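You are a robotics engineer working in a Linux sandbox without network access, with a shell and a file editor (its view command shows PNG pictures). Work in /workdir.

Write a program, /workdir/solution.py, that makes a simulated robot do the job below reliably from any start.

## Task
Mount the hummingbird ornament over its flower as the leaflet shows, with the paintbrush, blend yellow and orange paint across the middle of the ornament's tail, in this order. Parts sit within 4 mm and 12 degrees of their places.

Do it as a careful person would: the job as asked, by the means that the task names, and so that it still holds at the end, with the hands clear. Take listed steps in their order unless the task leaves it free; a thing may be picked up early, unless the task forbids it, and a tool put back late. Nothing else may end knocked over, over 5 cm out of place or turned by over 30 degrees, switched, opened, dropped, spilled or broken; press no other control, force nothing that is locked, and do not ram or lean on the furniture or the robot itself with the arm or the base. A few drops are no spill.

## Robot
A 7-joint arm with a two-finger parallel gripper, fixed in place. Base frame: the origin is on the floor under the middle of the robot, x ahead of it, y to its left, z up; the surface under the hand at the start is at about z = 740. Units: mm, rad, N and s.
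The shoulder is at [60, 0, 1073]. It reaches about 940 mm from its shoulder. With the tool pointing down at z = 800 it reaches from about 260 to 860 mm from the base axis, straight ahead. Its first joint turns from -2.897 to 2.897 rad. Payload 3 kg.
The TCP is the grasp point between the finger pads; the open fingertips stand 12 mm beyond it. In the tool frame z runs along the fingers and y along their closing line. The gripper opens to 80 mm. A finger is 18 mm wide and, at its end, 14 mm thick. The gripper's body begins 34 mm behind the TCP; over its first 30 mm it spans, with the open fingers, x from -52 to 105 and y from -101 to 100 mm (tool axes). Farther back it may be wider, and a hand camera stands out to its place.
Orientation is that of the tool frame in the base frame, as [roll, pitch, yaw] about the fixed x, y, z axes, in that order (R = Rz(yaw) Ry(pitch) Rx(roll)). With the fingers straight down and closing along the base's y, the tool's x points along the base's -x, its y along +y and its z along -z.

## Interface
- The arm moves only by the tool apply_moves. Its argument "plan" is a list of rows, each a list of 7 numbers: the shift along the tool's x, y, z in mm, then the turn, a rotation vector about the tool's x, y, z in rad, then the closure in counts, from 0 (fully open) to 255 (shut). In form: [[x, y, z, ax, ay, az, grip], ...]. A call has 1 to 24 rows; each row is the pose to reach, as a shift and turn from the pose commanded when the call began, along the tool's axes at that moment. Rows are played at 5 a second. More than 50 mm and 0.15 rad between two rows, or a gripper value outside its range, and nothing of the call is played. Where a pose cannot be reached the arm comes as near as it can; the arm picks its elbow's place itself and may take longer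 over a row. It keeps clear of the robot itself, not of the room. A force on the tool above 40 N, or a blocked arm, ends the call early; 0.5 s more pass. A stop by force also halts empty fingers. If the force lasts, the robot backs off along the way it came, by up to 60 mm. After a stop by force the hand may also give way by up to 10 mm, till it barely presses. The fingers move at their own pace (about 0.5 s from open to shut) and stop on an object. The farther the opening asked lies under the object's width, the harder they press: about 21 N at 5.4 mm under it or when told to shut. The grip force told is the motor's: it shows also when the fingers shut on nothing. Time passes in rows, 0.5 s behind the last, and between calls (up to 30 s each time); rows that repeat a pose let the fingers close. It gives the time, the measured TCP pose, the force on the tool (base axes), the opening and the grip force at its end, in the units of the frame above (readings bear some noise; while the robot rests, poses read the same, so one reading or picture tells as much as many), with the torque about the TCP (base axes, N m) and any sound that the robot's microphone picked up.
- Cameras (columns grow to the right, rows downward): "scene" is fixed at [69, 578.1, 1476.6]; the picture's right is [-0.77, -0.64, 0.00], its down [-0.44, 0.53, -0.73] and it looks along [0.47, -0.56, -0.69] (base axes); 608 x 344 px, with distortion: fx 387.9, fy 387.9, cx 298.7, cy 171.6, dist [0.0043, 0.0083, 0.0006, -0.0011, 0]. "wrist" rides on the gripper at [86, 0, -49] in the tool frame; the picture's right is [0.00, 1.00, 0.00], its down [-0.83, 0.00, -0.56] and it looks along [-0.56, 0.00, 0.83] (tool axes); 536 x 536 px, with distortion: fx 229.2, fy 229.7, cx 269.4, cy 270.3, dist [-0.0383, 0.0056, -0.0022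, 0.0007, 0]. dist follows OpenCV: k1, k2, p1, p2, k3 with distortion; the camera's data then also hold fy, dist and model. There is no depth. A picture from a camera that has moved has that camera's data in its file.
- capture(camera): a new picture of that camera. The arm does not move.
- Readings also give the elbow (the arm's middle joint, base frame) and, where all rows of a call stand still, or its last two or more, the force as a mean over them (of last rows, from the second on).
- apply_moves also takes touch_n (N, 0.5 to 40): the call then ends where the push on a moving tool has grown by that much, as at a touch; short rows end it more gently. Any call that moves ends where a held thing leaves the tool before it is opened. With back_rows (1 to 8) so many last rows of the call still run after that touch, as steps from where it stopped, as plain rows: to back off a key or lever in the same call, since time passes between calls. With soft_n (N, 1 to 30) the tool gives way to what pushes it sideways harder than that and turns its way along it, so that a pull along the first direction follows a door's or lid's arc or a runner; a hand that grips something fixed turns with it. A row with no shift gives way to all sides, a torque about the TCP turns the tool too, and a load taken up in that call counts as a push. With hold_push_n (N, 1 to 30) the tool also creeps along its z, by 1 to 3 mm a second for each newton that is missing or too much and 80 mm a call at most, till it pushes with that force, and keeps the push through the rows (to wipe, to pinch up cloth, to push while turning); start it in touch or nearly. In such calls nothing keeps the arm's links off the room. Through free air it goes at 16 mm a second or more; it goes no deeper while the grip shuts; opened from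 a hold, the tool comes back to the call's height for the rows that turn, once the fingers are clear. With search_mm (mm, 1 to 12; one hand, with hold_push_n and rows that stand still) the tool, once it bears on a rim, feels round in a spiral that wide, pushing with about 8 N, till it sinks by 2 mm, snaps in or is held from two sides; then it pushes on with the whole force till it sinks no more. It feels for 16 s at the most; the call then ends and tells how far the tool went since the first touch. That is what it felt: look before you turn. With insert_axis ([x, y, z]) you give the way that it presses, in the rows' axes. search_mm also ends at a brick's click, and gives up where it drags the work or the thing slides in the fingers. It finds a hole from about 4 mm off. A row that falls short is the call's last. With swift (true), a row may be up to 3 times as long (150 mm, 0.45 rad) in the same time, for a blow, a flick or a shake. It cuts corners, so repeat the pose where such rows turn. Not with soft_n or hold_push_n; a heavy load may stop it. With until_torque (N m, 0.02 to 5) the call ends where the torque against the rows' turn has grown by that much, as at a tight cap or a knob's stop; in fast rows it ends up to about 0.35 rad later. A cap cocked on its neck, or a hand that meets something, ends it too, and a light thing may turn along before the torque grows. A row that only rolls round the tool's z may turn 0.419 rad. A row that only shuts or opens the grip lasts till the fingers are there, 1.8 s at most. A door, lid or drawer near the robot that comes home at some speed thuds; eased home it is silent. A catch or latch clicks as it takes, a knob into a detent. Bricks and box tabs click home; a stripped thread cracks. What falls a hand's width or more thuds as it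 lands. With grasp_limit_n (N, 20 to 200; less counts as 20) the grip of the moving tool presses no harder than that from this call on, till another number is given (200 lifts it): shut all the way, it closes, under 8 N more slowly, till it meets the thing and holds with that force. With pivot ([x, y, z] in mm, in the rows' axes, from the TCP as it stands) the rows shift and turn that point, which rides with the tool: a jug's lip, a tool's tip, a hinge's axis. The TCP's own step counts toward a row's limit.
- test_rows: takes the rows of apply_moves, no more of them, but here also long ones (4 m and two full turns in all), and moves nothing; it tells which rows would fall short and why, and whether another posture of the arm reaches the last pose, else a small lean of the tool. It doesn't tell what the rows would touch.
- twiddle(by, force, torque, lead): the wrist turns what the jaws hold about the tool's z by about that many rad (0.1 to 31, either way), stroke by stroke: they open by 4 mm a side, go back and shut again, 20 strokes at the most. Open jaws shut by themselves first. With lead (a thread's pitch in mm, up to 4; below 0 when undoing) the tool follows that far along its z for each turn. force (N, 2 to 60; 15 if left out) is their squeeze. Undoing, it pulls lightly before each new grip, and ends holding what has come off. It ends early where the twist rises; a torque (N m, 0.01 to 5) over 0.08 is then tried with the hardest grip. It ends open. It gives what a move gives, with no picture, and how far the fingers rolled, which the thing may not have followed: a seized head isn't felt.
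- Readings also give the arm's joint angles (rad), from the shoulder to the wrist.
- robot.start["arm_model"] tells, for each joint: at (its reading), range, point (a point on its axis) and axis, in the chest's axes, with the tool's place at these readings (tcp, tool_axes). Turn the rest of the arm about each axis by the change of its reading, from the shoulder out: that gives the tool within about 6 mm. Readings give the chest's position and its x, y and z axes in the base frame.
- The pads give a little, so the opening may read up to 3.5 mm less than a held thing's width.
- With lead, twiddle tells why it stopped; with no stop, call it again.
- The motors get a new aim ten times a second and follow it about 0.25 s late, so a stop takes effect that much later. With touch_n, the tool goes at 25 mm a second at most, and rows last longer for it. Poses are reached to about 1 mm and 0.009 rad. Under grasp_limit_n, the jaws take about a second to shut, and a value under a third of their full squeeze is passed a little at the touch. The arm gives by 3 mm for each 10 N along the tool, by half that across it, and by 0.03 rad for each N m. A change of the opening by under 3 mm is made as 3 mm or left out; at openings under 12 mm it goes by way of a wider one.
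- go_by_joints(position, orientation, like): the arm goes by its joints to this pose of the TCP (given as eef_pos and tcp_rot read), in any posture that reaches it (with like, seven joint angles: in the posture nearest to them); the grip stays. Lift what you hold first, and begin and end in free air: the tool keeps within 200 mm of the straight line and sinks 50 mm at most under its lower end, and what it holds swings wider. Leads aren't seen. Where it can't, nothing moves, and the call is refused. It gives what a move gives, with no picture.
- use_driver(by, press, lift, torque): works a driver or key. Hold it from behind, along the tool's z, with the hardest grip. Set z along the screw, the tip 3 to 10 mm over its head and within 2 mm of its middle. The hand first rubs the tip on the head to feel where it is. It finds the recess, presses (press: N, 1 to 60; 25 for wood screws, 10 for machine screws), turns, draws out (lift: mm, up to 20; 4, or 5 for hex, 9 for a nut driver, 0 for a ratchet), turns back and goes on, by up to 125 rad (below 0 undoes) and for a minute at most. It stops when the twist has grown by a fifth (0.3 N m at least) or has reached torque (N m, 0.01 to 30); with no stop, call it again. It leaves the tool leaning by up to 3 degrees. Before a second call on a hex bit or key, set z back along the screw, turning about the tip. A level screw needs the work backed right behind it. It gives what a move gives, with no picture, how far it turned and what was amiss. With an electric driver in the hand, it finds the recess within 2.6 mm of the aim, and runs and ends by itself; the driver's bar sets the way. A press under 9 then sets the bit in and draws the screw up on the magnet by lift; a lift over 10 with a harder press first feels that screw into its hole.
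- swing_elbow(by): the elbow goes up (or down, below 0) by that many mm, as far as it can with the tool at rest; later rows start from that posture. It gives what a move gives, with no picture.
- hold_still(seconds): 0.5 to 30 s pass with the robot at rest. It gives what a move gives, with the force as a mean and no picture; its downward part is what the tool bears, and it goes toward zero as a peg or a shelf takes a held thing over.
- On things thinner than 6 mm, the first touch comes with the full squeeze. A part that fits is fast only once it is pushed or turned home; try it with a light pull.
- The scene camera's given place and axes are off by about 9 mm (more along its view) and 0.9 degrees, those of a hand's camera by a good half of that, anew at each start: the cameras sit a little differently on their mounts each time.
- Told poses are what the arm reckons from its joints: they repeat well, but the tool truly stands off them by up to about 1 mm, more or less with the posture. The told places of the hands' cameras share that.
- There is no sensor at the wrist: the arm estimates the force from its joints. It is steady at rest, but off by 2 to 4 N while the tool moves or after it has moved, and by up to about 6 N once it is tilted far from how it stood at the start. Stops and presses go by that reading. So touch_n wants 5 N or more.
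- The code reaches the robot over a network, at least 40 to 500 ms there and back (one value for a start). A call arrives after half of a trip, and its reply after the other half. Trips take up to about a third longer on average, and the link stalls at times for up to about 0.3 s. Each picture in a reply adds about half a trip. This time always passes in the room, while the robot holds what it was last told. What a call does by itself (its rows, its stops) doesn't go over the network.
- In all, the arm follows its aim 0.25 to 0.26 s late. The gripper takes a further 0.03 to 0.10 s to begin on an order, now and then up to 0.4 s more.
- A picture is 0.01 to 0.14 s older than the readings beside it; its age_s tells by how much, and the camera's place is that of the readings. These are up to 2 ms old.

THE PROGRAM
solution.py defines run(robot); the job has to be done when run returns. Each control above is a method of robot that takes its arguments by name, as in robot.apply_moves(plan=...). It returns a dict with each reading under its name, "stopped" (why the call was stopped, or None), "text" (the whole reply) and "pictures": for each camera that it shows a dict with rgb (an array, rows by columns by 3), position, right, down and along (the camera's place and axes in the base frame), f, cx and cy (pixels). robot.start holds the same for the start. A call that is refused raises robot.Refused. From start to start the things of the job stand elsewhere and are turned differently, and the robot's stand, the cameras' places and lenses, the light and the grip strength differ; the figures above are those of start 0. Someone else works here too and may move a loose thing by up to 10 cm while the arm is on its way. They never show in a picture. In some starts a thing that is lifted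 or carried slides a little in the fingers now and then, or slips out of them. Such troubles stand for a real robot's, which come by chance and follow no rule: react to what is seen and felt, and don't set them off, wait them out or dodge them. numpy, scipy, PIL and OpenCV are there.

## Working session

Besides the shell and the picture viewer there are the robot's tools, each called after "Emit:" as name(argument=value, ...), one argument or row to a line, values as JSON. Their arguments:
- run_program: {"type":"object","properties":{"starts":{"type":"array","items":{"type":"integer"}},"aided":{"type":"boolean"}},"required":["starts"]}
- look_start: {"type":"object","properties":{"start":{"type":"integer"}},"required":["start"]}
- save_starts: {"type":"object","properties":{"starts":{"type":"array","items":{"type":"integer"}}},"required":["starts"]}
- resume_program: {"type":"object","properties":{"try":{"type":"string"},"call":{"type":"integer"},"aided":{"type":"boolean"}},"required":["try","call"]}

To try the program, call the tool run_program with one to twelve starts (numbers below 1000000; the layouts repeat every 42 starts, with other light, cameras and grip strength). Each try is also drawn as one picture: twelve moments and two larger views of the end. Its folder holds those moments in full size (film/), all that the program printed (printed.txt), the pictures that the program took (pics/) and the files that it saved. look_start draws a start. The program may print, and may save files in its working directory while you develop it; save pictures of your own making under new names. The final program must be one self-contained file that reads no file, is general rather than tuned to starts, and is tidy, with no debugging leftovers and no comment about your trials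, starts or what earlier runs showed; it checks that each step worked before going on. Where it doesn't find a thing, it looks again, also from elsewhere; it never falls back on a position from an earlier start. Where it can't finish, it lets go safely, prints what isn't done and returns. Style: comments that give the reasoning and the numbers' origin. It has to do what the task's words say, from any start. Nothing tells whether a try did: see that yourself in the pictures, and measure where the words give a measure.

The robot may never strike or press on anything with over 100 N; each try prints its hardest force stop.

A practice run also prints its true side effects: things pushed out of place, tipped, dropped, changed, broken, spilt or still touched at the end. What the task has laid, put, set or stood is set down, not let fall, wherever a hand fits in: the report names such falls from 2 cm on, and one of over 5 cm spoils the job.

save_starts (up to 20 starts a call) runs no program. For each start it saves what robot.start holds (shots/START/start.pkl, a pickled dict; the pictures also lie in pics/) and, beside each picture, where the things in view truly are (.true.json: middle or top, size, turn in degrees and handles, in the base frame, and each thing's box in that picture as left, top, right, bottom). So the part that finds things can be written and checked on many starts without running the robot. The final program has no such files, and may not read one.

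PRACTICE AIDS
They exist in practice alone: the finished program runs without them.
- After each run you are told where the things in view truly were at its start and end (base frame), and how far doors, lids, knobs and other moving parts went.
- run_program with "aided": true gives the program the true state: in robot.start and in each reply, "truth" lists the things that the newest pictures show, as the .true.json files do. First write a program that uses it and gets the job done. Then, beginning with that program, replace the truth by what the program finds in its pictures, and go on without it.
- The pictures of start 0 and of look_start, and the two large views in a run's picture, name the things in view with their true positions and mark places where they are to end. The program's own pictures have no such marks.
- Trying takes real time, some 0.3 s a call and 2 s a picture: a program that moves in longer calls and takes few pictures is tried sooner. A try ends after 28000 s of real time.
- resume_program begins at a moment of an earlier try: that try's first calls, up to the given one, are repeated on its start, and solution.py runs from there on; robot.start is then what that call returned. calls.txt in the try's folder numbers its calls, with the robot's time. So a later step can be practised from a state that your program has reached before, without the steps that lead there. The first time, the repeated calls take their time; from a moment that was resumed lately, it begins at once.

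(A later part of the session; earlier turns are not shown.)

Emit:
run_program(
  starts=[3,30],
  aided=true,
)

```text
start 3: the program ran to its end; ended at 2074 s after 1042 calls; force stops 0; side effects: none; picture: runs/022_start3/film.png
truly, at the start (base frame, mm): slate plinth middle [601.0, 53.0, 750.0], turned 98.0 degrees; oak post middle [640.0, 245.0, 789.0], turned -90.0 degrees; flower stem middle [640.0, 195.0, 778.0], turned -90.0 degrees; clay leaf middle [711.0, 202.0, 746.0], turned 91.0 degrees; clay leaf middle [506.0, 54.0, 746.0], turned -91.0 degrees; clay flower middle [355.0, 278.0, 755.0], turned 169.0 degrees; hummingbird ornament middle [531.0, 230.0, 758.0], turned -5.0 degrees; paintbrush middle [599.0, -223.0, 745.0], turned -1.0 degrees; brush rest middle [570.0, -280.0, 750.0], turned 0.0 degrees; paint dish middle [599.0, -122.0, 745.0], turned -4.0 degrees
truly, at the end (base frame, mm): slate plinth middle [601.0, 53.0, 750.0], turned 98.0 degrees; oak post middle [601.0, 18.0, 789.0], turned -172.0 degrees; clay leaf middle [601.0, 106.0, 766.0], turned 98.0 degrees; clay leaf middle [626.0, 88.0, 778.0], turned 8.0 degrees; clay flower middle [605.0, 85.0, 815.0], turned -172.0 degrees; hummingbird ornament middle [598.0, 26.0, 849.0], turned 98.0 degrees; paintbrush middle [599.0, -222.0, 745.0], turned -2.0 degrees; paint dish middle [597.0, -120.0, 745.0], turned -5.0 degrees; drying block middle [640.0, 270.0, 749.0], turned -90.0 degrees; leaflet middle [856.0, 15.0, 873.0], turned -86.0 degrees; brush rest middle [570.0, -280.0, 750.0], turned 0.0 degrees
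.0, -2.5, -4.7] truth d[1.6, -0.4, 1.7] yaw98.0 tilt0 z[816.0, 883.0]
    PLINTH True [1.35, -1.25, 0.0] [0.0, 0.0, -1.1]
    sight bird p92 0.40 [-0.06, -0.32, 0.5] [-0.9, 0.9, -0.7] truth d[0.7, 2.3, 13.0] yaw98.0 tilt0 z[816.0, 883.0]
    PLINTH False [0.0, 0.0, 0.0] [0.0, 0.0, 0.0]
  overview p 97
  overview p 110
  overview p 123
Could not check the ornament: the plinth is not to be found.
    PLINTH False [0.0, 0.0, 0.0] [0.0, 0.0, 0.0]
    PLINTH False [0.0, 0.0, 0.0] [0.0, 0.0, 0.0]
  overview p 138
  overview p 151
  overview p 164
Could not check the ornament: the plinth is not to be found.
    PLINTH False [0.0, 0.0, 0.0] [0.0, 0.0, 0.0]
    PLINTH False [0.0, 0.0, 0.0] [0.0, 0.0, 0.0]
  overview p 179
  overview p 192
  overview p 205
Could not check the ornament: the plinth is not to be found.
    PLINTH False [0.0, 0.0, 0.0] [0.0, 0.0, 0.0]
    PLINTH False [0.0, 0.0, 0.0] [0.0, 0.0, 0.0]
  overview p 220
  overview p 233
  overview p 246
Could not check the ornament: the plinth is not to be found.
    PLINTH True [5.49, 4.86, 0.0] [0.0, 0.0, -0.6]
    sight flower p256 0.42 [0.21, 0.17, -1.82] [0.1, -0.7, 1.5] truth d[-3.9, 10.5, 25.3] yaw-172.0 tilt0 z[800.0, 830.0]
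    PLINTH False [0.0, 0.0, 0.0] [0.0, 0.0, -0.0]
  overview p 261
  overview p 274
  overview p 284
Could not check the ornament: the plinth is not to be found.
    PLINTH False [0.0, 0.0, 0.0] [0.0, 0.0, -0.0]
    PLINTH False [0.0, 0.0, 0.0] [0.0, 0.0, -0.0]
  overview p 298
  overview p 308
  overview p 317
Could not check the ornament: the plinth is not to be found.
    PLINTH False [0.0, 0.0, 0.0] [0.0, 0.0, -0.0]
    PLINTH False [0.0, 0.0, 0.0] [0.0, 0.0, -0.0]
  overview p 332
  overview p 342
  overview p 354
Could not check the ornament: the plinth is not to be found.
    PLINTH False [0.0, 0.0, 0.0] [0.0, 0.0, -0.0]
    PLINTH False [0.0, 0.0, 0.0] [0.0, 0.0, -0.0]
  overview p 369
  overview p 379
  overview p 388
Could not check the ornament: the plinth is not to be found.
    PLINTH False [0.0, 0.0, 0.0] [0.0, 0.0, -0.0]
    PLINTH False [0.0, 0.0, 0.0] [0.0, 0.0, -0.0]
  overview p 403
  overview p 413
  overview p 422
Could not check the ornament: the plinth is not to be found.
    PLINTH False [0.0, 0.0, 0.0] [0.0, 0.0, -0.0]
    PLINTH False [0.0, 0.0, 0.0] [0.0, 0.0, -0.0]
  overview p 437
  overview p 450
  overview p 460
Could not check the ornament: the plinth is not to be found.
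TAILPIC 469
Not done: check the ornament
pictures 471 real 3114 robot 2073.3

start 30: the program ran to its end; ended at 753 s after 417 calls; force stops 0; side effects: none; picture: runs/022_start30/film.png
truly, at the start (base frame, mm): slate plinth middle [642.0, 135.0, 750.0], turned -5.0 degrees; oak post middle [634.0, 304.0, 789.0], turned -101.0 degrees; flower stem middle [624.0, 255.0, 778.0], turned -101.0 degrees; clay leaf middle [469.0, 427.0, 746.0], turned -55.0 degrees; clay leaf middle [509.0, 182.0, 746.0], turned -23.0 degrees; clay flower middle [401.0, 275.0, 755.0], turned 86.0 degrees; hummingbird ornament middle [797.0, 398.0, 758.0], turned 14.0 degrees; paintbrush middle [661.0, 18.0, 748.0], turned 17.0 degrees; drying block middle [639.0, 329.0, 749.0], turned -101.0 degrees; paint dish middle [579.0, -54.0, 745.0], turned -24.0 degrees
truly, at the end (base frame, mm): slate plinth middle [642.0, 135.0, 750.0], turned -5.0 degrees; oak post middle [610.0, 162.0, 805.0], turned -93.0 degrees; flower stem middle [625.0, 257.0, 778.0], turned -101.0 degrees; clay leaf middle [469.0, 427.0, 746.0], turned -55.0 degrees; clay leaf middle [509.0, 182.0, 746.0], turned -23.0 degrees; clay flower middle [401.0, 275.0, 755.0], turned 86.0 degrees; hummingbird ornament middle [797.0, 398.0, 758.0], turned 14.0 degrees; paintbrush middle [661.0, 18.0, 748.0], turned 17.0 degrees; paint dish middle [579.0, -54.0, 745.0], turned -24.0 degrees; drying block middle [640.0, 330.0, 749.0], turned -102.0 degrees; leaflet middle [908.0, 61.0, 873.0], turned -94.0 degrees; brush rest middle [620.0, -180.0, 750.0], turned 0.0 degrees
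TH True [-0.34, -4.49, 0.0] [0.0, 0.0, 0.3]
    grip p56 q0.99 [0.1, 0.1] -0.3 truth d[-0.1, -0.3, 1.2] yaw-96.0 tilt179 z[776.0, 866.0] 
    PLINTH False [0.0, 0.0, 0.0] [0.0, 0.0, -0.0]
found plinth p57 [643.0, 135.0, 750.0] tilt 0 truth d[1.2, 0.4, -0.2] yaw-5.0 tilt0 z[740.0, 760.0]
Could not mount the post: the plinth was not where it had been.
  insert post #160 [(0.4, 0)]
    grip p58 q0.95 [0.0, -0.0] -0.1 truth d[0.5, -0.3, 1.6] yaw-96.0 tilt179 z[802.0, 893.0] 
    PLINTH True [-0.98, -1.54, 0.0] [0.0, 0.0, -0.0]
    grip p59 q0.99 [0.2, 0.1] -0.3 truth d[0.0, -0.4, 1.1] yaw-95.0 tilt180 z[775.0, 865.0] 
    grip p60 q0.99 [0.1, 0.0] -0.3 truth d[-0.4, 0.3, 1.2] yaw-96.0 tilt179 z[771.0, 861.0] 
    PLINTH False [0.0, 0.0, 0.0] [0.0, 0.0, -0.0]
found plinth p61 [643.0, 135.0, 750.0] tilt 0 truth d[1.2, 0.3, -0.2] yaw-5.0 tilt0 z[740.0, 760.0]
Could not mount the post: the plinth was not where it had been.
  insert post #171 [(0.4, 0)]
    grip p62 q0.92 [0.0, -0.0] -0.1 truth d[0.3, 0.1, 0.8] yaw-95.0 tilt180 z[803.0, 893.0] 
    PLINTH True [-1.12, -1.13, 0.0] [0.0, 0.0, -0.1]
    grip p63 q1.00 [0.1, -0.0] -0.1 truth d[0.4, 0.1, 1.2] yaw-95.0 tilt180 z[776.0, 866.0] 
    grip p64 q1.00 [0.0, -0.0] -0.1 truth d[-0.4, -0.2, 0.6] yaw-95.0 tilt180 z[771.0, 861.0] 
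    PLINTH False [0.0, 0.0, 0.0] [0.0, 0.0, 0.0]
found plinth p65 [643.0, 135.0, 750.0] tilt 0 truth d[1.1, 0.4, -0.2] yaw-5.0 tilt0 z[740.0, 760.0]
Could not mount the post: the plinth was not where it had been.
  insert post #182 [(0.4, 0)]
    grip p66 q0.95 [1.5, 1.8] -1.3 truth d[-0.2, 0.2, 1.4] yaw-95.0 tilt179 z[802.0, 893.0] 
    PLINTH True [-1.06, -1.41, 0.0] [0.0, 0.0, -0.1]
    #186 3 {} -> z863.9 gap0.0 F[-0.1, 0.7, 0.8] stopped in row 3: the held thing left the tool; the commanded pose is 
Could not mount the post: the arm was stopped on its way.
  overview p 70
  overview p 79
  overview p 88
Could not mount the post: the post is not to be found.
  overview p 97
  overview p 106
  overview p 115
Could not mount the post: the post is not to be found.
  overview p 124
  overview p 133
  overview p 142
Could not mount the post: the post is not to be found.
  overview p 151
  overview p 160
  overview p 169
Could not mount the post: the post is not to be found.
Not done: mount the post; mount the stem; mount the lower leaf; mount the upper leaf; mount the flower; mount the bird; paint the tail yellow; paint the tail orange; check the ornament
pictures 179 real 1278 robot 752.1
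```

```bash
cd /workdir && cut -c1-190 runs/022_start3/printed.txt | head -190
```

```text
  overview p 0
bearings 14 cam [6.4, -1.06, 8.59] [0.3, -0.3, -0.1] missing []
found post p15 [640.0, 245.0, 789.0] tilt 0 truth d[-0.1, -0.5, 0.0] yaw-90.0 tilt0 z[744.0, 834.0]
  take post #35 at [0.0, 0.0, 68.0] z [0.17, 0.0, -0.98] y [0.0, -1.0, 0.0]
    #41 1 {'grasp_limit_n': 25.0} -> z812.1 gap14.0 F[-1.3, -0.4, 0.6] 
  insert post #42 [(0.0, 0)]
    grip p18 q0.97 [-0.2, 0.2] 0.8 truth d[0.8, 0.1, -0.3] yaw-172.0 tilt0 z[805.0, 895.0] 
    grip p19 q0.97 [-0.2, 0.0] 0.0 truth d[0.1, -0.1, -0.7] yaw-172.0 tilt1 z[778.0, 868.0] 
    grip p20 q0.98 [-0.3, 0.1] -0.1 truth d[0.9, -0.8, -0.6] yaw-172.0 tilt1 z[772.0, 862.0] 
    try #49 [0.0, 0.0] IN
    home at -0.1 F0.0
    sight post p21 0.99 [-0.17, 0.67, -0.03] [0.7, 0.3, -0.9] truth d[0.4, -0.7, -0.4] yaw-172.0 tilt0 z[744.0, 834.0]
found stem p23 [640.0, 194.0, 778.0] tilt 0 truth d[-0.1, -0.8, 0.0] yaw-90.0 tilt0 z[744.0, 812.0]
  take stem #57 at [0.0, 0.0, 46.0] z [0.17, 0.0, -0.98] y [0.0, -1.0, 0.0]
    #63 1 {'grasp_limit_n': 25.0} -> z790.7 gap7.9 F[-0.5, 0.0, 0.6] 
  insert stem #64 [(0.1, 0)]
    grip p26 q0.97 [0.0, 0.6] -0.6 truth d[-0.5, -0.6, -0.8] yaw-82.0 tilt2 z[805.0, 873.0] 
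    grip p27 q0.99 [-0.4, 0.1] -0.3 truth d[-0.0, 0.8, -0.7] yaw-82.0 tilt2 z[777.0, 845.0] 
    grip p28 q1.00 [0.1, 0.0] 0.3 truth d[-0.5, 0.7, -1.0] yaw-82.0 tilt1 z[773.0, 841.0] 
    try #71 [0.0, 0.0] IN
    home at -0.4 F1.2
    sight stem p29 1.01 [-0.03, -0.33, -0.9] [0.3, 1.7, -1.2] truth d[-0.0, -0.4, -1.2] yaw-82.0 tilt0 z[744.0, 812.0]
found lower leaf p31 [711.0, 200.0, 746.0] tilt 0 truth d[0.5, -1.7, 0.5] yaw91.0 tilt0 z[740.0, 753.0]
  take lower leaf #79 at [0.0, 0.0, 17.0] z [0.0, -0.0, -1.0] y [1.0, 0.0, 0.0]
    #85 1 {'grasp_limit_n': 25.0} -> z757.0 gap15.7 F[-0.1, 0.8, 0.5] 
  PUT DOWN lower leaf #86 [432.68, 390.0, 740.0] [0.0, 0.0, 30.0]
    grip p34 q0.96 [-0.4, 0.3] 0.7 truth d[-0.1, -2.6, 0.4] yaw31.0 tilt0 z[770.0, 783.0] 
    #90 18 {'touch_n': 5.5} -> z757.0 gap15.7 F[-1.6, -1.7, 2.9] stopped in row 18: the force on the tool changed by as much as was ask
found lower leaf p36 [449.0, 402.0, 746.0] tilt 0 truth d[-1.1, -0.8, 0.4] yaw31.0 tilt0 z[740.0, 753.0]
  take lower leaf #96 at [0.0, -5.5, 18.5] z [0.0, 0.5, -0.87] y [1.0, 0.0, 0.0]
    #103 1 {'grasp_limit_n': 25.0} -> z758.9 gap15.7 F[0.9, 1.9, 3.7] 
  insert lower leaf #104 [(np.float64(0.3), 0)]
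    grip p39 q0.96 [-0.4, 0.2] 0.0 truth d[0.8, -1.6, -0.8] yaw97.0 tilt1 z[856.0, 869.0] 
    sight stem p39 0.93 [0.12, -0.1, 0.0] [0.9, 0.7, -0.3] 
    grip p40 q0.95 [-0.1, 0.0] 0.1 truth d[1.1, -1.5, -0.6] yaw98.0 tilt0 z[829.0, 842.0] 
    sight stem p40 0.87 [0.07, -0.12, 0.0] [1.0, 0.7, -0.4] 
    grip p41 q0.95 [0.0, -0.0] 0.1 truth d[0.3, -2.0, -0.9] yaw98.0 tilt0 z[824.0, 838.0] 
    sight stem p41 0.88 [0.03, -0.13, 0.0] [1.0, 0.7, -0.6] 
    try #111 [0.0, 0.0] IN
    home at -0.2 F-0.3
    sight lower leaf p42 0.99 [1.05, 1.05, -1.2] [-0.6, -0.0, 0.4] truth d[0.4, -1.8, -1.0] yaw98.0 tilt0 z[760.0, 773.0]
found upper leaf p44 [506.0, 54.0, 746.0] tilt 0 truth d[-0.2, 0.4, 0.5] yaw-91.0 tilt0 z[740.0, 753.0]
  take upper leaf #120 at [0.0, 1.6, 18.4] z [0.0, -0.17, -0.98] y [-1.0, 0.0, 0.0]
    #126 1 {'grasp_limit_n': 25.0} -> z758.2 gap15.7 F[-1.0, 1.4, 0.0] 
  insert upper leaf #127 [(0.1, 0)]
    grip p47 q0.96 [-0.3, -0.8] 0.1 truth d[-1.3, 0.3, -0.7] yaw8.0 tilt0 z[858.0, 871.0] 
    sight stem p47 0.91 [0.04, 0.05, 0.0] [-1.6, 0.8, 0.2] 
    grip p48 q0.96 [0.1, -0.0] 0.0 truth d[-1.2, -0.3, -0.6] yaw8.0 tilt0 z[829.0, 842.0] 
    sight stem p48 1.00 [0.08, 0.03, 0.0] [-1.4, 0.9, 0.2] 
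    grip p49 q0.95 [0.0, -0.0] 0.0 truth d[-1.4, -0.5, -0.5] yaw7.0 tilt0 z[824.0, 837.0] 
    sight stem p49 0.95 [0.12, 0.12, -0.0] [-1.5, 1.0, 0.1] 
    try #134 [0.0, 0.0] IN
    home at 0.2 F0.6
    sight upper leaf p50 0.77 [0.4, 0.61, -0.26] [-2.7, 2.7, -1.7] truth d[-1.0, 0.1, -0.0] yaw8.0 tilt5 z[770.0, 787.0]
found flower p52 [355.0, 277.0, 755.0] tilt 0 truth d[-0.3, -0.9, 0.4] yaw169.0 tilt0 z[740.0, 770.0]
  take flower #142 at [0.0, 0.0, 27.0] z [-0.13, 0.32, -0.94] y [0.92, 0.38, 0.0]
    #148 1 {'grasp_limit_n': 25.0} -> z767.5 gap41.4 F[-0.5, 0.6, 0.1] 
  insert flower #149 [(0.1, 0), (0.1, 0)]
    grip p55 q0.92 [0.1, 0.2] -0.8 truth d[0.5, -0.4, 0.5] yaw143.0 tilt0 z[857.0, 887.0] 
    sight stem p55 0.81 [-0.02, 0.0, 0.0] [0.3, 0.1, -1.0] 
    grip p56 q0.95 [0.0, -0.0] -0.1 truth d[1.0, -0.4, 0.5] yaw143.0 tilt1 z[828.0, 859.0] 
    sight stem p56 0.89 [0.01, 0.04, 0.0] [0.2, 0.2, -1.0] 
    grip p57 q0.95 [0.0, -0.0] -0.1 truth d[0.8, -0.5, 0.1] yaw143.0 tilt1 z[823.0, 854.0] 
    sight stem p57 0.96 [0.04, 0.05, 0.0] [0.2, 0.2, -0.9] 
    try #157 [0.0, 0.0] rim -3.2
    grip p58 q0.87 [2.7, -1.8] 8.8 truth d[-2.1, -1.1, 2.8] yaw143.0 tilt6 z[812.0, 848.0] felt
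    grip p59 q0.94 [-2.8, 1.4] -3.2 truth d[0.1, 0.1, 0.3] yaw143.0 tilt6 z[821.0, 857.0] 
    sight stem p59 0.04 [0.04, 0.05, 0.0] [0.2, 0.2, -0.9] 
    grip p60 q0.92 [-0.2, 0.0] 0.3 truth d[-0.3, 0.2, 0.6] yaw-172.0 tilt0 z[824.0, 854.0] 
    sight stem p60 0.94 [0.03, 0.08, 0.0] [0.1, 0.2, -0.9] 
    try #163 [0.0, 0.0] IN
    home at -0.1 F1.1
    sight flower p61 1.00 [0.27, -0.28, 0.33] [0.6, 0.1, 0.3] truth d[0.2, -0.0, 0.4] yaw-172.0 tilt1 z[800.0, 830.0]
found bird p63 [532.0, 229.0, 758.0] tilt 50 truth d[1.0, -1.2, 0.3] yaw-5.0 tilt51 z[685.0, 830.0]
  take bird #171 at [4.0, -23.0, 48.5] z [0.17, 0.74, -0.65] y [0.0, 0.66, 0.75]
    #177 1 {'grasp_limit_n': 25.0} -> z785.9 gap3.4 F[-0.1, 0.6, 0.9] 
  insert bird #178 [(0.4, 0)]
    grip p66 q0.86 [-0.9, 0.5] 1.2 truth d[-0.2, 1.2, 0.5] yaw98.0 tilt2 z[875.0, 947.0] 
    sight post p66 0.97 [0.31, -0.24, 0.0] [-0.1, 0.2, -0.0] 
    grip p67 q0.89 [-0.5, 0.2] 0.6 truth d[0.0, 0.8, 0.2] yaw98.0 tilt1 z[849.0, 918.0] 
    sight post p67 0.90 [0.12, -0.45, 0.0] [-0.2, 0.7, 0.6] 
    grip p68 q0.89 [0.0, -0.0] -0.1 truth d[0.3, 1.5, 0.8] yaw97.0 tilt1 z[845.0, 914.0] 
    sight post p68 0.93 [0.09, -0.41, 0.0] [-0.1, 0.8, 0.8] 
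    try #185 [0.0, 0.0] IN
    home at -1.2 F1.4
    sight bird p69 0.85 [-0.1, -0.19, -0.2] [0.2, -0.5, -0.3] truth d[0.4, 0.9, 0.6] yaw97.0 tilt0 z[816.0, 883.0]
PAINT yellow # 189
    sight bird p70 0.84 [-0.06, -0.08, -0.66] [0.2, -0.4, -0.3] truth d[0.3, 0.9, 0.4] yaw97.0 tilt0 z[816.0, 883.0]
    sight bird p72 0.75 [-1.12, -0.29, 0.05] [-0.2, -0.0, -1.1] truth d[0.5, 0.1, 1.0] yaw97.0 tilt0 z[816.0, 883.0]
found dish p74 [600.0, -123.0, 744.0] tilt 0 truth d[0.9, -1.0, -0.5] yaw-4.0 tilt0 z[740.0, 749.0]
found brush p76 [599.0, -224.0, 745.0] tilt 2 truth d[-0.3, -0.6, -0.4] yaw-1.0 tilt2 z[737.0, 752.0]
  take brush #202 at [10.0, 0.0, 10.0] z [0.0, 0.0, -1.0] y [0.0, -1.0, 0.0]
    #209 1 {'grasp_limit_n': 25.0} -> z754.6 gap8.6 F[0.5, 0.9, -0.3] 
  hover #211 brush dir in face [0.85, -0.02, -0.53] strain 0.0
    grip p79 q0.85 [0.0, -0.2] -0.5 truth d[-0.4, -0.9, -0.2] yaw-10.0 tilt33 z[755.0, 860.0] 
    grip p80 q0.80 [-0.4, -0.4] 1.7 truth d[0.0, -1.1, 1.0] yaw-10.0 tilt30 z[757.0, 856.0] 
  hover #217 brush dir in face [-0.73, -0.05, -0.68] strain 0.0
    grip p81 q0.87 [0.0, -0.3] -0.1 truth d[-0.4, -1.2, 0.6] yaw-80.0 tilt25 z[865.0, 949.0] 
    tints p81 [1.1, 1.3, 1.4, 1.4, 1.1, 1.3, 1.5] coats [0.0, 0.0, 0.0, 0.0, 0.0, 0.0, 0.0]
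    grip p82 q0.83 [-0.5, -0.4] 2.6 truth d[-0.2, -1.6, 1.5] yaw-80.0 tilt21 z[869.0, 944.0] 
    tints p82 [4.7, 4.7, 6.1, 3.9, 5.4, 2.6, 3.3] coats [0.0, 0.0, 0.0, 0.0, 0.0, 0.0, 0.0]
  COAT yellow [3.4, 3.1, 4.1, 2.5, 3.4, 1.2, 1.6]
PAINT orange # 228
  hover #229 brush dir in face [0.37, -0.67, -0.64] strain 0.0
    grip p83 q0.86 [-0.0, 0.0] -0.1 truth d[-0.2, -1.5, 1.7] yaw-71.0 tilt39 z[756.0, 875.0] 
    grip p84 q0.88 [-0.3, -0.1] 1.3 truth d[-0.5, -1.6, 1.8] yaw-70.0 tilt38 z[756.0, 874.0] 
  hover #235 brush dir in face [-0.73, -0.05, -0.68] strain 0.0
    grip p85 q0.86 [0.0, 0.1] 0.2 truth d[-0.8, -1.4, 0.8] yaw-81.0 tilt24 z[865.0, 946.0] 
    tints p85 [7.0, 7.0, 7.0, 6.9, 7.0, 7.0, 7.2] coats [0.0, 0.0, 0.0, 0.0, 0.0, 0.0, 0.0]
    grip p86 q0.83 [-0.4, 0.1] 2.1 truth d[-0.8, -0.6, 1.6] yaw-81.0 tilt22 z[868.0, 944.0] 
    tints p86 [10.2, 10.1, 10.0, 9.9, 10.1, 9.2, 9.8] coats [0.0, 0.0, 0.0, 0.0, 0.0, 0.0, 0.0]
  COAT orange [3.1, 3.0, 3.0, 2.9, 2.8, 2.0, 2.3]
  PUT DOWN brush #246 [598.5, -223.56, 744.56] [-0.0, -2.4, -1.4]
    grip p87 q0.84 [0.0, 0.0] -0.1 truth d[-0.7, -1.6, 1.1] yaw-2.0 tilt3 z[764.0, 783.0] 
    #250 17 {'touch_n': 5.5} -> z754.4 gap8.6 F[-0.6, 1.2, 0.6] stopped in row 17: the force on the tool changed by as much as was ask
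found brush p89 [599.0, -223.0, 745.0] tilt 3 truth d[-0.1, -1.1, -0.4] yaw-2.0 tilt2 z[737.0, 752.0]
    sight flower p90 0.96 [0.08, 0.22, -0.95] [0.4, 0.9, 1.7] truth d[0.6, 0.5, -0.0] yaw-172.0 tilt0 z[800.0, 830.0]
    sight bird p91 0.67 [-0.09, -0.16, -3.13] [-0.0, -2.5, -4.7] truth d[1.6, -0.4, 1.7] yaw98.0 tilt0 z[816.0, 883.0]
    PLINTH True [1.35, -1.25, 0.0] [0.0, 0.0, -1.1]
    sight bird p92 0.40 [-0.06, -0.32, 0.5] [-0.9, 0.9, -0.7] truth d[0.7, 2.3, 13.0] yaw98.0 tilt0 z[816.0, 883.0]
    PLINTH False [0.0, 0.0, 0.0] [0.0, 0.0, 0.0]
  overview p 97
  overview p 110
  overview p 123
Could not check the ornament: the plinth is not to be found.
    PLINTH False [0.0, 0.0, 0.0] [0.0, 0.0, 0.0]
    PLINTH False [0.0, 0.0, 0.0] [0.0, 0.0, 0.0]
  overview p 138
  overview p 151
  overview p 164
Could not check the ornament: the plinth is not to be found.
    PLINTH False [0.0, 0.0, 0.0] [0.0, 0.0, 0.0]
    PLINTH False [0.0, 0.0, 0.0] [0.0, 0.0, 0.0]
  overview p 179
  overview p 192
  overview p 205
Could not check the ornament: the plinth is not to be found.
    PLINTH False [0.0, 0.0, 0.0] [0.0, 0.0, 0.0]
    PLINTH False [0.0, 0.0, 0.0] [0.0, 0.0, 0.0]
  overview p 220
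  overview p 233
  overview p 246
Could not check the ornament: the plinth is not to be found.
    PLINTH True [5.49, 4.86, 0.0] [0.0, 0.0, -0.6]
    sight flower p256 0.42 [0.21, 0.17, -1.82] [0.1, -0.7, 1.5] truth d[-3.9, 10.5, 25.3] yaw-172.0 tilt0 z[800.0, 830.0]
    PLINTH False [0.0, 0.0, 0.0] [0.0, 0.0, -0.0]
  overview p 261
  overview p 274
  overview p 284
Could not check the ornament: the plinth is not to be found.
    PLINTH False [0.0, 0.0, 0.0] [0.0, 0.0, -0.0]
    PLINTH False [0.0, 0.0, 0.0] [0.0, 0.0, -0.0]
  overview p 298
  overview p 308
  overview p 317
Could not check the ornament: the plinth is not to be found.
    PLINTH False [0.0, 0.0, 0.0] [0.0, 0.0, -0.0]
    PLINTH False [0.0, 0.0, 0.0] [0.0, 0.0, -0.0]
  overview p 332
  overview p 342
  overview p 354
Could not check the ornament: the plinth is not to be found.
    PLINTH False [0.0, 0.0, 0.0] [0.0, 0.0, -0.0]
    PLINTH False [0.0, 0.0, 0.0] [0.0, 0.0, -0.0]
  overview p 369
  overview p 379
  overview p 388
Could not check the ornament: the plinth is not to be found.
    PLINTH False [0.0, 0.0, 0.0] [0.0, 0.0, -0.0]
    PLINTH False [0.0, 0.0, 0.0] [0.0, 0.0, -0.0]
  overview p 403
  overview p 413
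  overview p 422
Could not check the ornament: the plinth is not to be found.
    PLINTH False [0.0, 0.0, 0.0] [0.0, 0.0, -0.0]
    PLINTH False [0.0, 0.0, 0.0] [0.0, 0.0, -0.0]
  overview p 437
  overview p 450
  overview p 460
Could not check the ornament: the plinth is not to be found.
TAILPIC 469
Not done: check the ornament
pictures 471 real 3114 robot 2073.3
```

View /workdir/runs/022_start3/film.png

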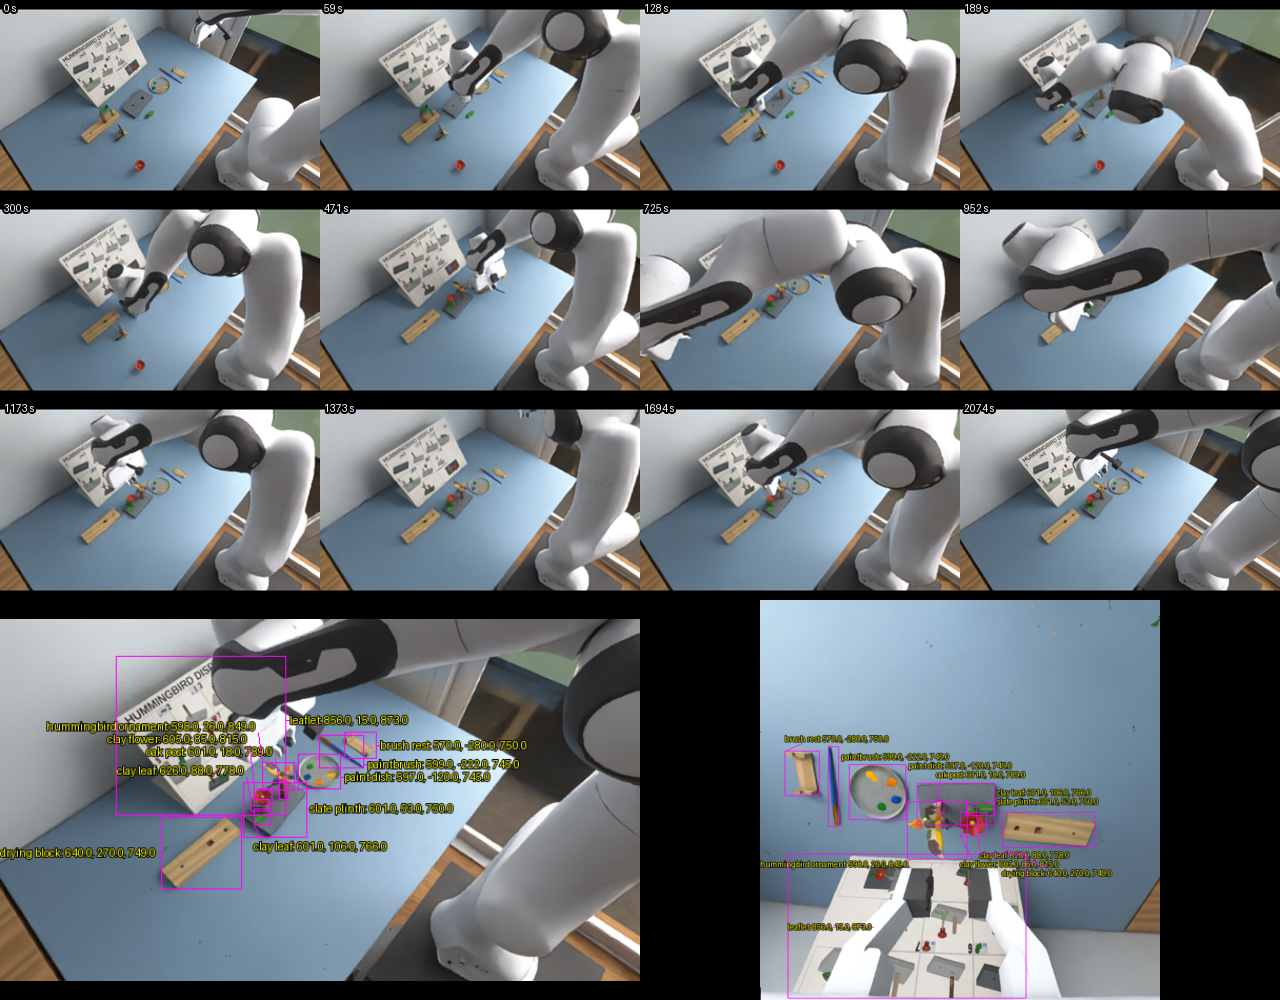

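```bash
cd /workdir && python3 dev/v3.py 022_start3 90,91,92,93,94,95 268 0.8 3 268
```

```text
(no output)
```

View /workdir/dev/a.png

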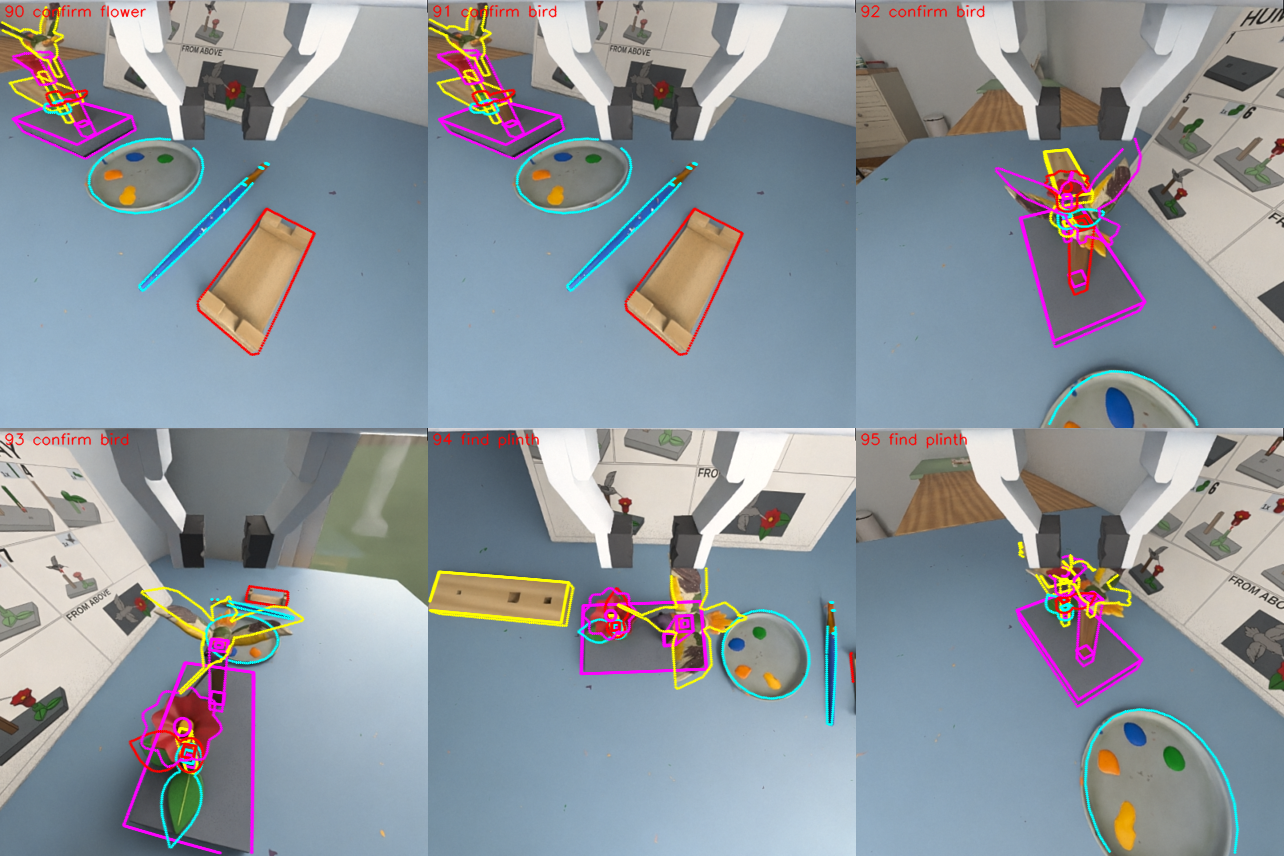

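```bash
cd /workdir && cat src/30_vision.py | sed -n 1,253p
```

```text
# ---------------------------------------------------------------------------------------------
# Pictures
# ---------------------------------------------------------------------------------------------

class Mount:
    """Where a camera is said to sit on the hand, and how it truly stands off that place."""

    def __init__(self, told):
        self.told = told
        self.error = np.eye(4)
        self.calibrated = False
        self.table_colour = None


def told_camera(picture):
    axes = np.c_[picture["right"], picture["down"], picture["along"]]
    return pose(picture["position"], Rotation.from_matrix(axes).as_matrix())


class View:
    """One picture with its camera. gap is the fingers' opening; None for the fixed camera."""

    def __init__(self, picture, mount, gap=None):
        self.rgb = np.asarray(picture["rgb"])
        self.image = cv2.GaussianBlur(self.rgb.astype(np.float32), (0, 0), 0.6)
        self.told, self.mount, self.gap = told_camera(picture), mount, gap
        self.focal = np.array([picture["f"], picture.get("fy", picture["f"])])
        self.centre = np.array([picture["cx"], picture["cy"]])
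        self.dist = np.array(picture.get("dist", np.zeros(5)), float)
        self.maps = {}

    @property
    def camera(self):
        return self.told @ self.mount.error

    @property
    def tool(self):
        """The tool's pose; the camera's told place is steadier than the eef_pos reading."""
        return self.told @ inverse(self.mount.told)

    def project(self, points, camera=None):
        local = apply(inverse(self.camera if camera is None else camera), points)
        flat = np.clip(local[..., :2] / np.maximum(local[..., 2:], 1.0), -1.9, 1.9)
        x, y = flat[..., 0], flat[..., 1]
        k1, k2, p1, p2, k3 = self.dist
        r = x * x + y * y
        radial = 1 + r * (k1 + r * (k2 + r * k3))
        return np.stack([x * radial + 2 * p1 * x * y + p2 * (r + 2 * x * x),
                         y * radial + p1 * (r + 2 * y * y) + 2 * p2 * x * y],
                        -1) * self.focal + self.centre

    def rays(self, pixels):
        K = np.array([[self.focal[0], 0, self.centre[0]], [0, self.focal[1], self.centre[1]], Z])
        flat = cv2.undistortPoints(np.asarray(pixels, float).reshape(-1, 1, 2), K, self.dist)[:, 0]
        return unit(np.c_[flat, np.ones(len(flat))] @ self.camera[:3, :3].T)

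    def on_plane(self, pixels, z):
        rays, origin = self.rays(pixels), self.camera[:3, 3]
        return origin + rays * ((z - origin[2]) / np.minimum(rays[:, 2], -1e-3))[:, None]

    def silhouette(self, pieces, T):
        mask = np.zeros(self.rgb.shape[:2], np.uint8)
        for piece in pieces:
            hull = cv2.convexHull(np.round(16 * self.project(apply(T, piece))).astype(np.int32))
            cv2.fillConvexPoly(mask, hull, 1, shift=4)
        return mask

    def unhidden(self):
        """1 where the picture shows the room rather than the hand."""
        key = ("unhidden", self.mount.calibrated)
        if key not in self.maps:
            hidden = np.zeros(self.rgb.shape[:2], np.uint8)
            if self.gap is not None:
                boxes = np.array(finger_boxes(self.gap), float)
                corners = boxes[:, :1] + CORNER_BITS * (boxes[:, 1:] - boxes[:, :1])
                hidden = self.silhouette(corners, self.tool)
                # The edge of the gripper's body runs across the foot of the picture.
                edge = self.project(apply(self.tool, [(17, y, -34.5) for y in range(-60, 61, 20)]))
                rows, columns = np.ogrid[:len(hidden), :len(hidden[0])]
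                hidden[rows > np.interp(columns, *edge.T)] = 1
                # An uncalibrated camera may be 10 mm off, 25 px at the fingers' distance.
                width = 5 if self.mount.calibrated else 51
                hidden = cv2.dilate(hidden, np.ones((width, width), np.uint8))
            hidden[:3] = hidden[-3:] = hidden[:, :3] = hidden[:, -3:] = 1
            self.maps[key] = 1.0 - hidden.astype(np.float32)
        return self.maps[key]


def sample(image, pixels, method=cv2.INTER_LINEAR):
    """The image's values at pixels of any shape (..., 2); zero outside."""
    flat = np.asarray(pixels, np.float32).reshape(-1, 2)
    padded = np.resize(flat, (len(flat) // 1024 + 1, 1024, 2))      # remap wants a 2-D grid
    values = cv2.remap(image, padded, None, method).reshape((-1,) + image.shape[2:])
    return values[:len(flat)].reshape(np.shape(pixels)[:-1] + image.shape[2:])


# ---------------------------------------------------------------------------------------------
# Fitting shapes to pictures. A shape is a union of convex pieces, so its outline in a picture
# is made of the pieces' convex hulls; marks are flat openings in its top faces.
# ---------------------------------------------------------------------------------------------

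def rim(pixels, points, spacing):
    """Points along the convex hull of a projected piece, with the outward normals there."""
    order = cv2.convexHull(pixels.astype(np.float32), returnPoints=False)[:, 0]
    after = np.roll(order, -1)
    edges = pixels[after] - pixels[order]
    lengths = np.linalg.norm(edges, axis=1) + 1e-9
    ends = np.cumsum(lengths)
    along = np.arange(spacing / 2, ends[-1], spacing)
    k = np.searchsorted(ends, along)
    share = (1 - (ends[k] - along) / lengths[k])[:, None]
    normals = unit(np.c_[edges[:, 1], -edges[:, 0]])
    return (points[order[k]] * (1 - share) + points[after[k]] * share, normals[k],
            (normals, (normals * pixels[order]).sum(1)))


def contour(view, pieces, T, spacing=2.0):
    """Points of the pieces' joint silhouette (in their frame), its normals in the picture, and
    the number of each point's piece."""
    rims = [rim(view.project(apply(T, piece)), piece, spacing) for piece in pieces]
    owner = np.concatenate([np.full(len(r[0]), k) for k, r in enumerate(rims)])
    points, normals = np.vstack([r[0] for r in rims]), np.vstack([r[1] for r in rims])
    outside = view.project(apply(T, points)) + 1.5 * normals
    keep = np.ones(len(points), bool)
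    for k, (_, _, (sides, offsets)) in enumerate(rims):
        keep &= (owner == k) | ((outside @ sides.T - offsets).max(1) > 0)
    return points[keep], normals[keep], owner[keep]


def in_sight(view, points, hidden_by=()):
    """Which points neither the hand nor one of the things (shape, pose) in hidden_by covers."""
    seen = sample(view.unhidden(), view.project(points)) > 0.99
    for shape, T in hidden_by:
        seen &= ~shape.hides(T, view.camera[:3, 3], points)
    return seen


def marks_in_view(view, shape, T, spacing=2.0):
    """Points on the marks that face the camera, and their normals in the picture."""
    eye = apply(inverse(T), view.camera[:3, 3])
    rims = [rim(view.project(apply(T, mark)), mark, spacing)
            for mark in shape.marks if unit(eye - mark.mean(0))[2] > 0.3]
    return np.vstack([np.empty((0, 3))] + [r[0] for r in rims]), np.vstack([np.empty((0, 2))] + [r[1] for r in rims])


def outline(view, shape, T, hidden_by=(), spacing=2.0):
    """The points of silhouette and marks that are in sight, and their normals in the picture."""
    points, normals, owner = contour(view, shape.pieces, T, spacing)
    marks, mark_normals = marks_in_view(view, shape, T, spacing / 2)
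    points = np.vstack([points[owner < shape.outlined], marks])
    normals = np.vstack([normals[owner < shape.outlined], mark_normals])
    seen = in_sight(view, apply(T, points), hidden_by)
    return points[seen], normals[seen]


def find_edges(view, pixels, normals, reach):
    """How far along each normal the strongest nearby colour step lies, and whether there is one."""
    steps = np.arange(-reach - 1, reach + 1.01, 0.25)
    lines = pixels[:, None] + steps[:, None] * normals[:, None]
    across = (normals[:, ::-1] * (1, -1))[:, None]
    profile = sum(sample(view.image, lines + k * across, cv2.INTER_CUBIC) for k in (-0.8, 0, 0.8)) / 3
    slope = np.linalg.norm(profile[:, 4:] - profile[:, :-4], axis=2)
    steps = steps[2:-2]
    peaks = (slope[:, 2:-2] >= slope[:, 1:-3]) & (slope[:, 2:-2] > slope[:, 3:-1])
    nearness = np.exp(-0.5 * (steps[2:-2] / (0.8 * reach)) ** 2)
    best = 2 + np.argmax(np.sqrt(slope[:, 2:-2]) * peaks * nearness, axis=1)
    rows = np.arange(len(pixels))
    left, top, right = (slope[rows, best + k] for k in (-2, 0, 2))
    vertex = np.clip(0.5 * (left - right) / np.minimum(left - 2 * top + right, -1e-6), -1, 1)
    # Grain alone gives slopes of up to about 3 grey levels a pixel.
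    return steps[best] + 0.5 * vertex, peaks[rows, best - 2] & (top > 4)


def twist(x):
    return shift(*x[:3]) @ turn(x[3:6])


def adjust(sightings, place, spread, reaches, x=None, also=lambda x: ()):
    """Gauss-Newton fit of parameters to the edges seen, held to zero by their spread.

    sightings lists (view, shape, hidden_by); place(x) gives each one's shape and camera pose.
    also(x) gives further misfits, scaled like pixels.
    Returns the parameters and the share of the outline that has an edge within a pixel."""
    spread = np.asarray(spread, float)
    free = np.flatnonzero(spread)
    x = np.zeros(len(spread)) if x is None else np.array(x, float)
    support = 0.0
    for reach in reaches:
        marks, count = [], 0
        for (view, shape, hidden_by), (T, camera) in zip(sightings, place(x)):
            points, normals = outline(view, shape, T, hidden_by)
            pixels = view.project(apply(T, points), camera)
            offsets, found = find_edges(view, pixels, normals, reach)
            marks.append((view, points[found], normals[found], ((pixels * normals).sum(1) + offsets)[found]))
            count += len(points)
        edges = sum(len(m[1]) for m in marks)
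        if edges < 12:
            return x, 0.0

        def misfit(x):
            return np.concatenate([(view.project(apply(T, points), camera) * normals).sum(1) - seen
                                   for (view, points, normals, seen), (T, camera) in zip(marks, place(x))]
                                  + [also(x)])

        residual = misfit(x)
        jacobian = np.stack([(misfit(x + 1e-4 * np.eye(len(x))[k]) - residual) / 1e-4 for k in free], 1)
        step = np.zeros(len(free))
        for _ in range(6):
            # Cauchy weights. Neighbouring points share their errors, so each counts as 1.5 px.
            weight = 1 / (1 + ((residual + jacobian @ step) / (0.25 * reach)) ** 2) / 1.5 ** 2
            weight[edges:] = 1 / 1.5 ** 2
            step = -np.linalg.solve((jacobian.T * weight) @ jacobian + np.diag(spread[free] ** -2),
                                    (jacobian.T * weight) @ residual + x[free] / spread[free] ** 2)
        x[free] += step
        support = np.sum(np.abs(residual + jacobian @ step)[:edges] < 1.0) / count
    return x, support


def fit(views, shape, T, spread, about=None, hidden_by=(), reaches=(5, 4, 3, 2, 2), start=None, height=None):
    """Refines a pose. spread: how far it may shift along and turn about the axes of `about`
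    (by default the base's axes at the shape's origin); zero holds that freedom fixed.
    start is a first guess of that change, and height one that a touch has told for the origin."""
    about = pose(T[:3, 3]) if about is None else about
    local = inverse(about) @ T

    def place(x):
        return [(about @ twist(x) @ local, view.camera) for view in views]

    def touch(x):
        return [] if height is None else [((about @ twist(x) @ local)[2, 3] - height) / 0.15]

    x, support = adjust([(view, shape, hidden_by) for view in views], place, spread, reaches, start, touch)
    return about @ twist(x) @ local, support


def calibrate(views, shape, T):
    """Fits the hand camera's true place, together with a known shape standing on the table.

    Each view also gets a small freedom of its own, for the arm's posture-dependent error."""
    mount = views[0].mount
    spread = [6, 6, 10, DEG, DEG, DEG] + [20, 20, 0.4, 0, 0, 0.2]
    spread += [0.3, 0.3, 0.3, 0.08 * DEG, 0.08 * DEG, 0.08 * DEG] * len(views)
    before = mount.error

    def place(x):
        return [(T @ twist(x[6:12]), view.told @ before @ twist(x) @ twist(x[12 + 6 * k:]))
                for k, view in enumerate(views)]

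    x, support = adjust([(view, shape, ()) for view in views], place, spread, (12, 9, 6, 4, 3, 2, 2))
    mount.error = before @ twist(x)
    return T @ twist(x[6:12]), support
```

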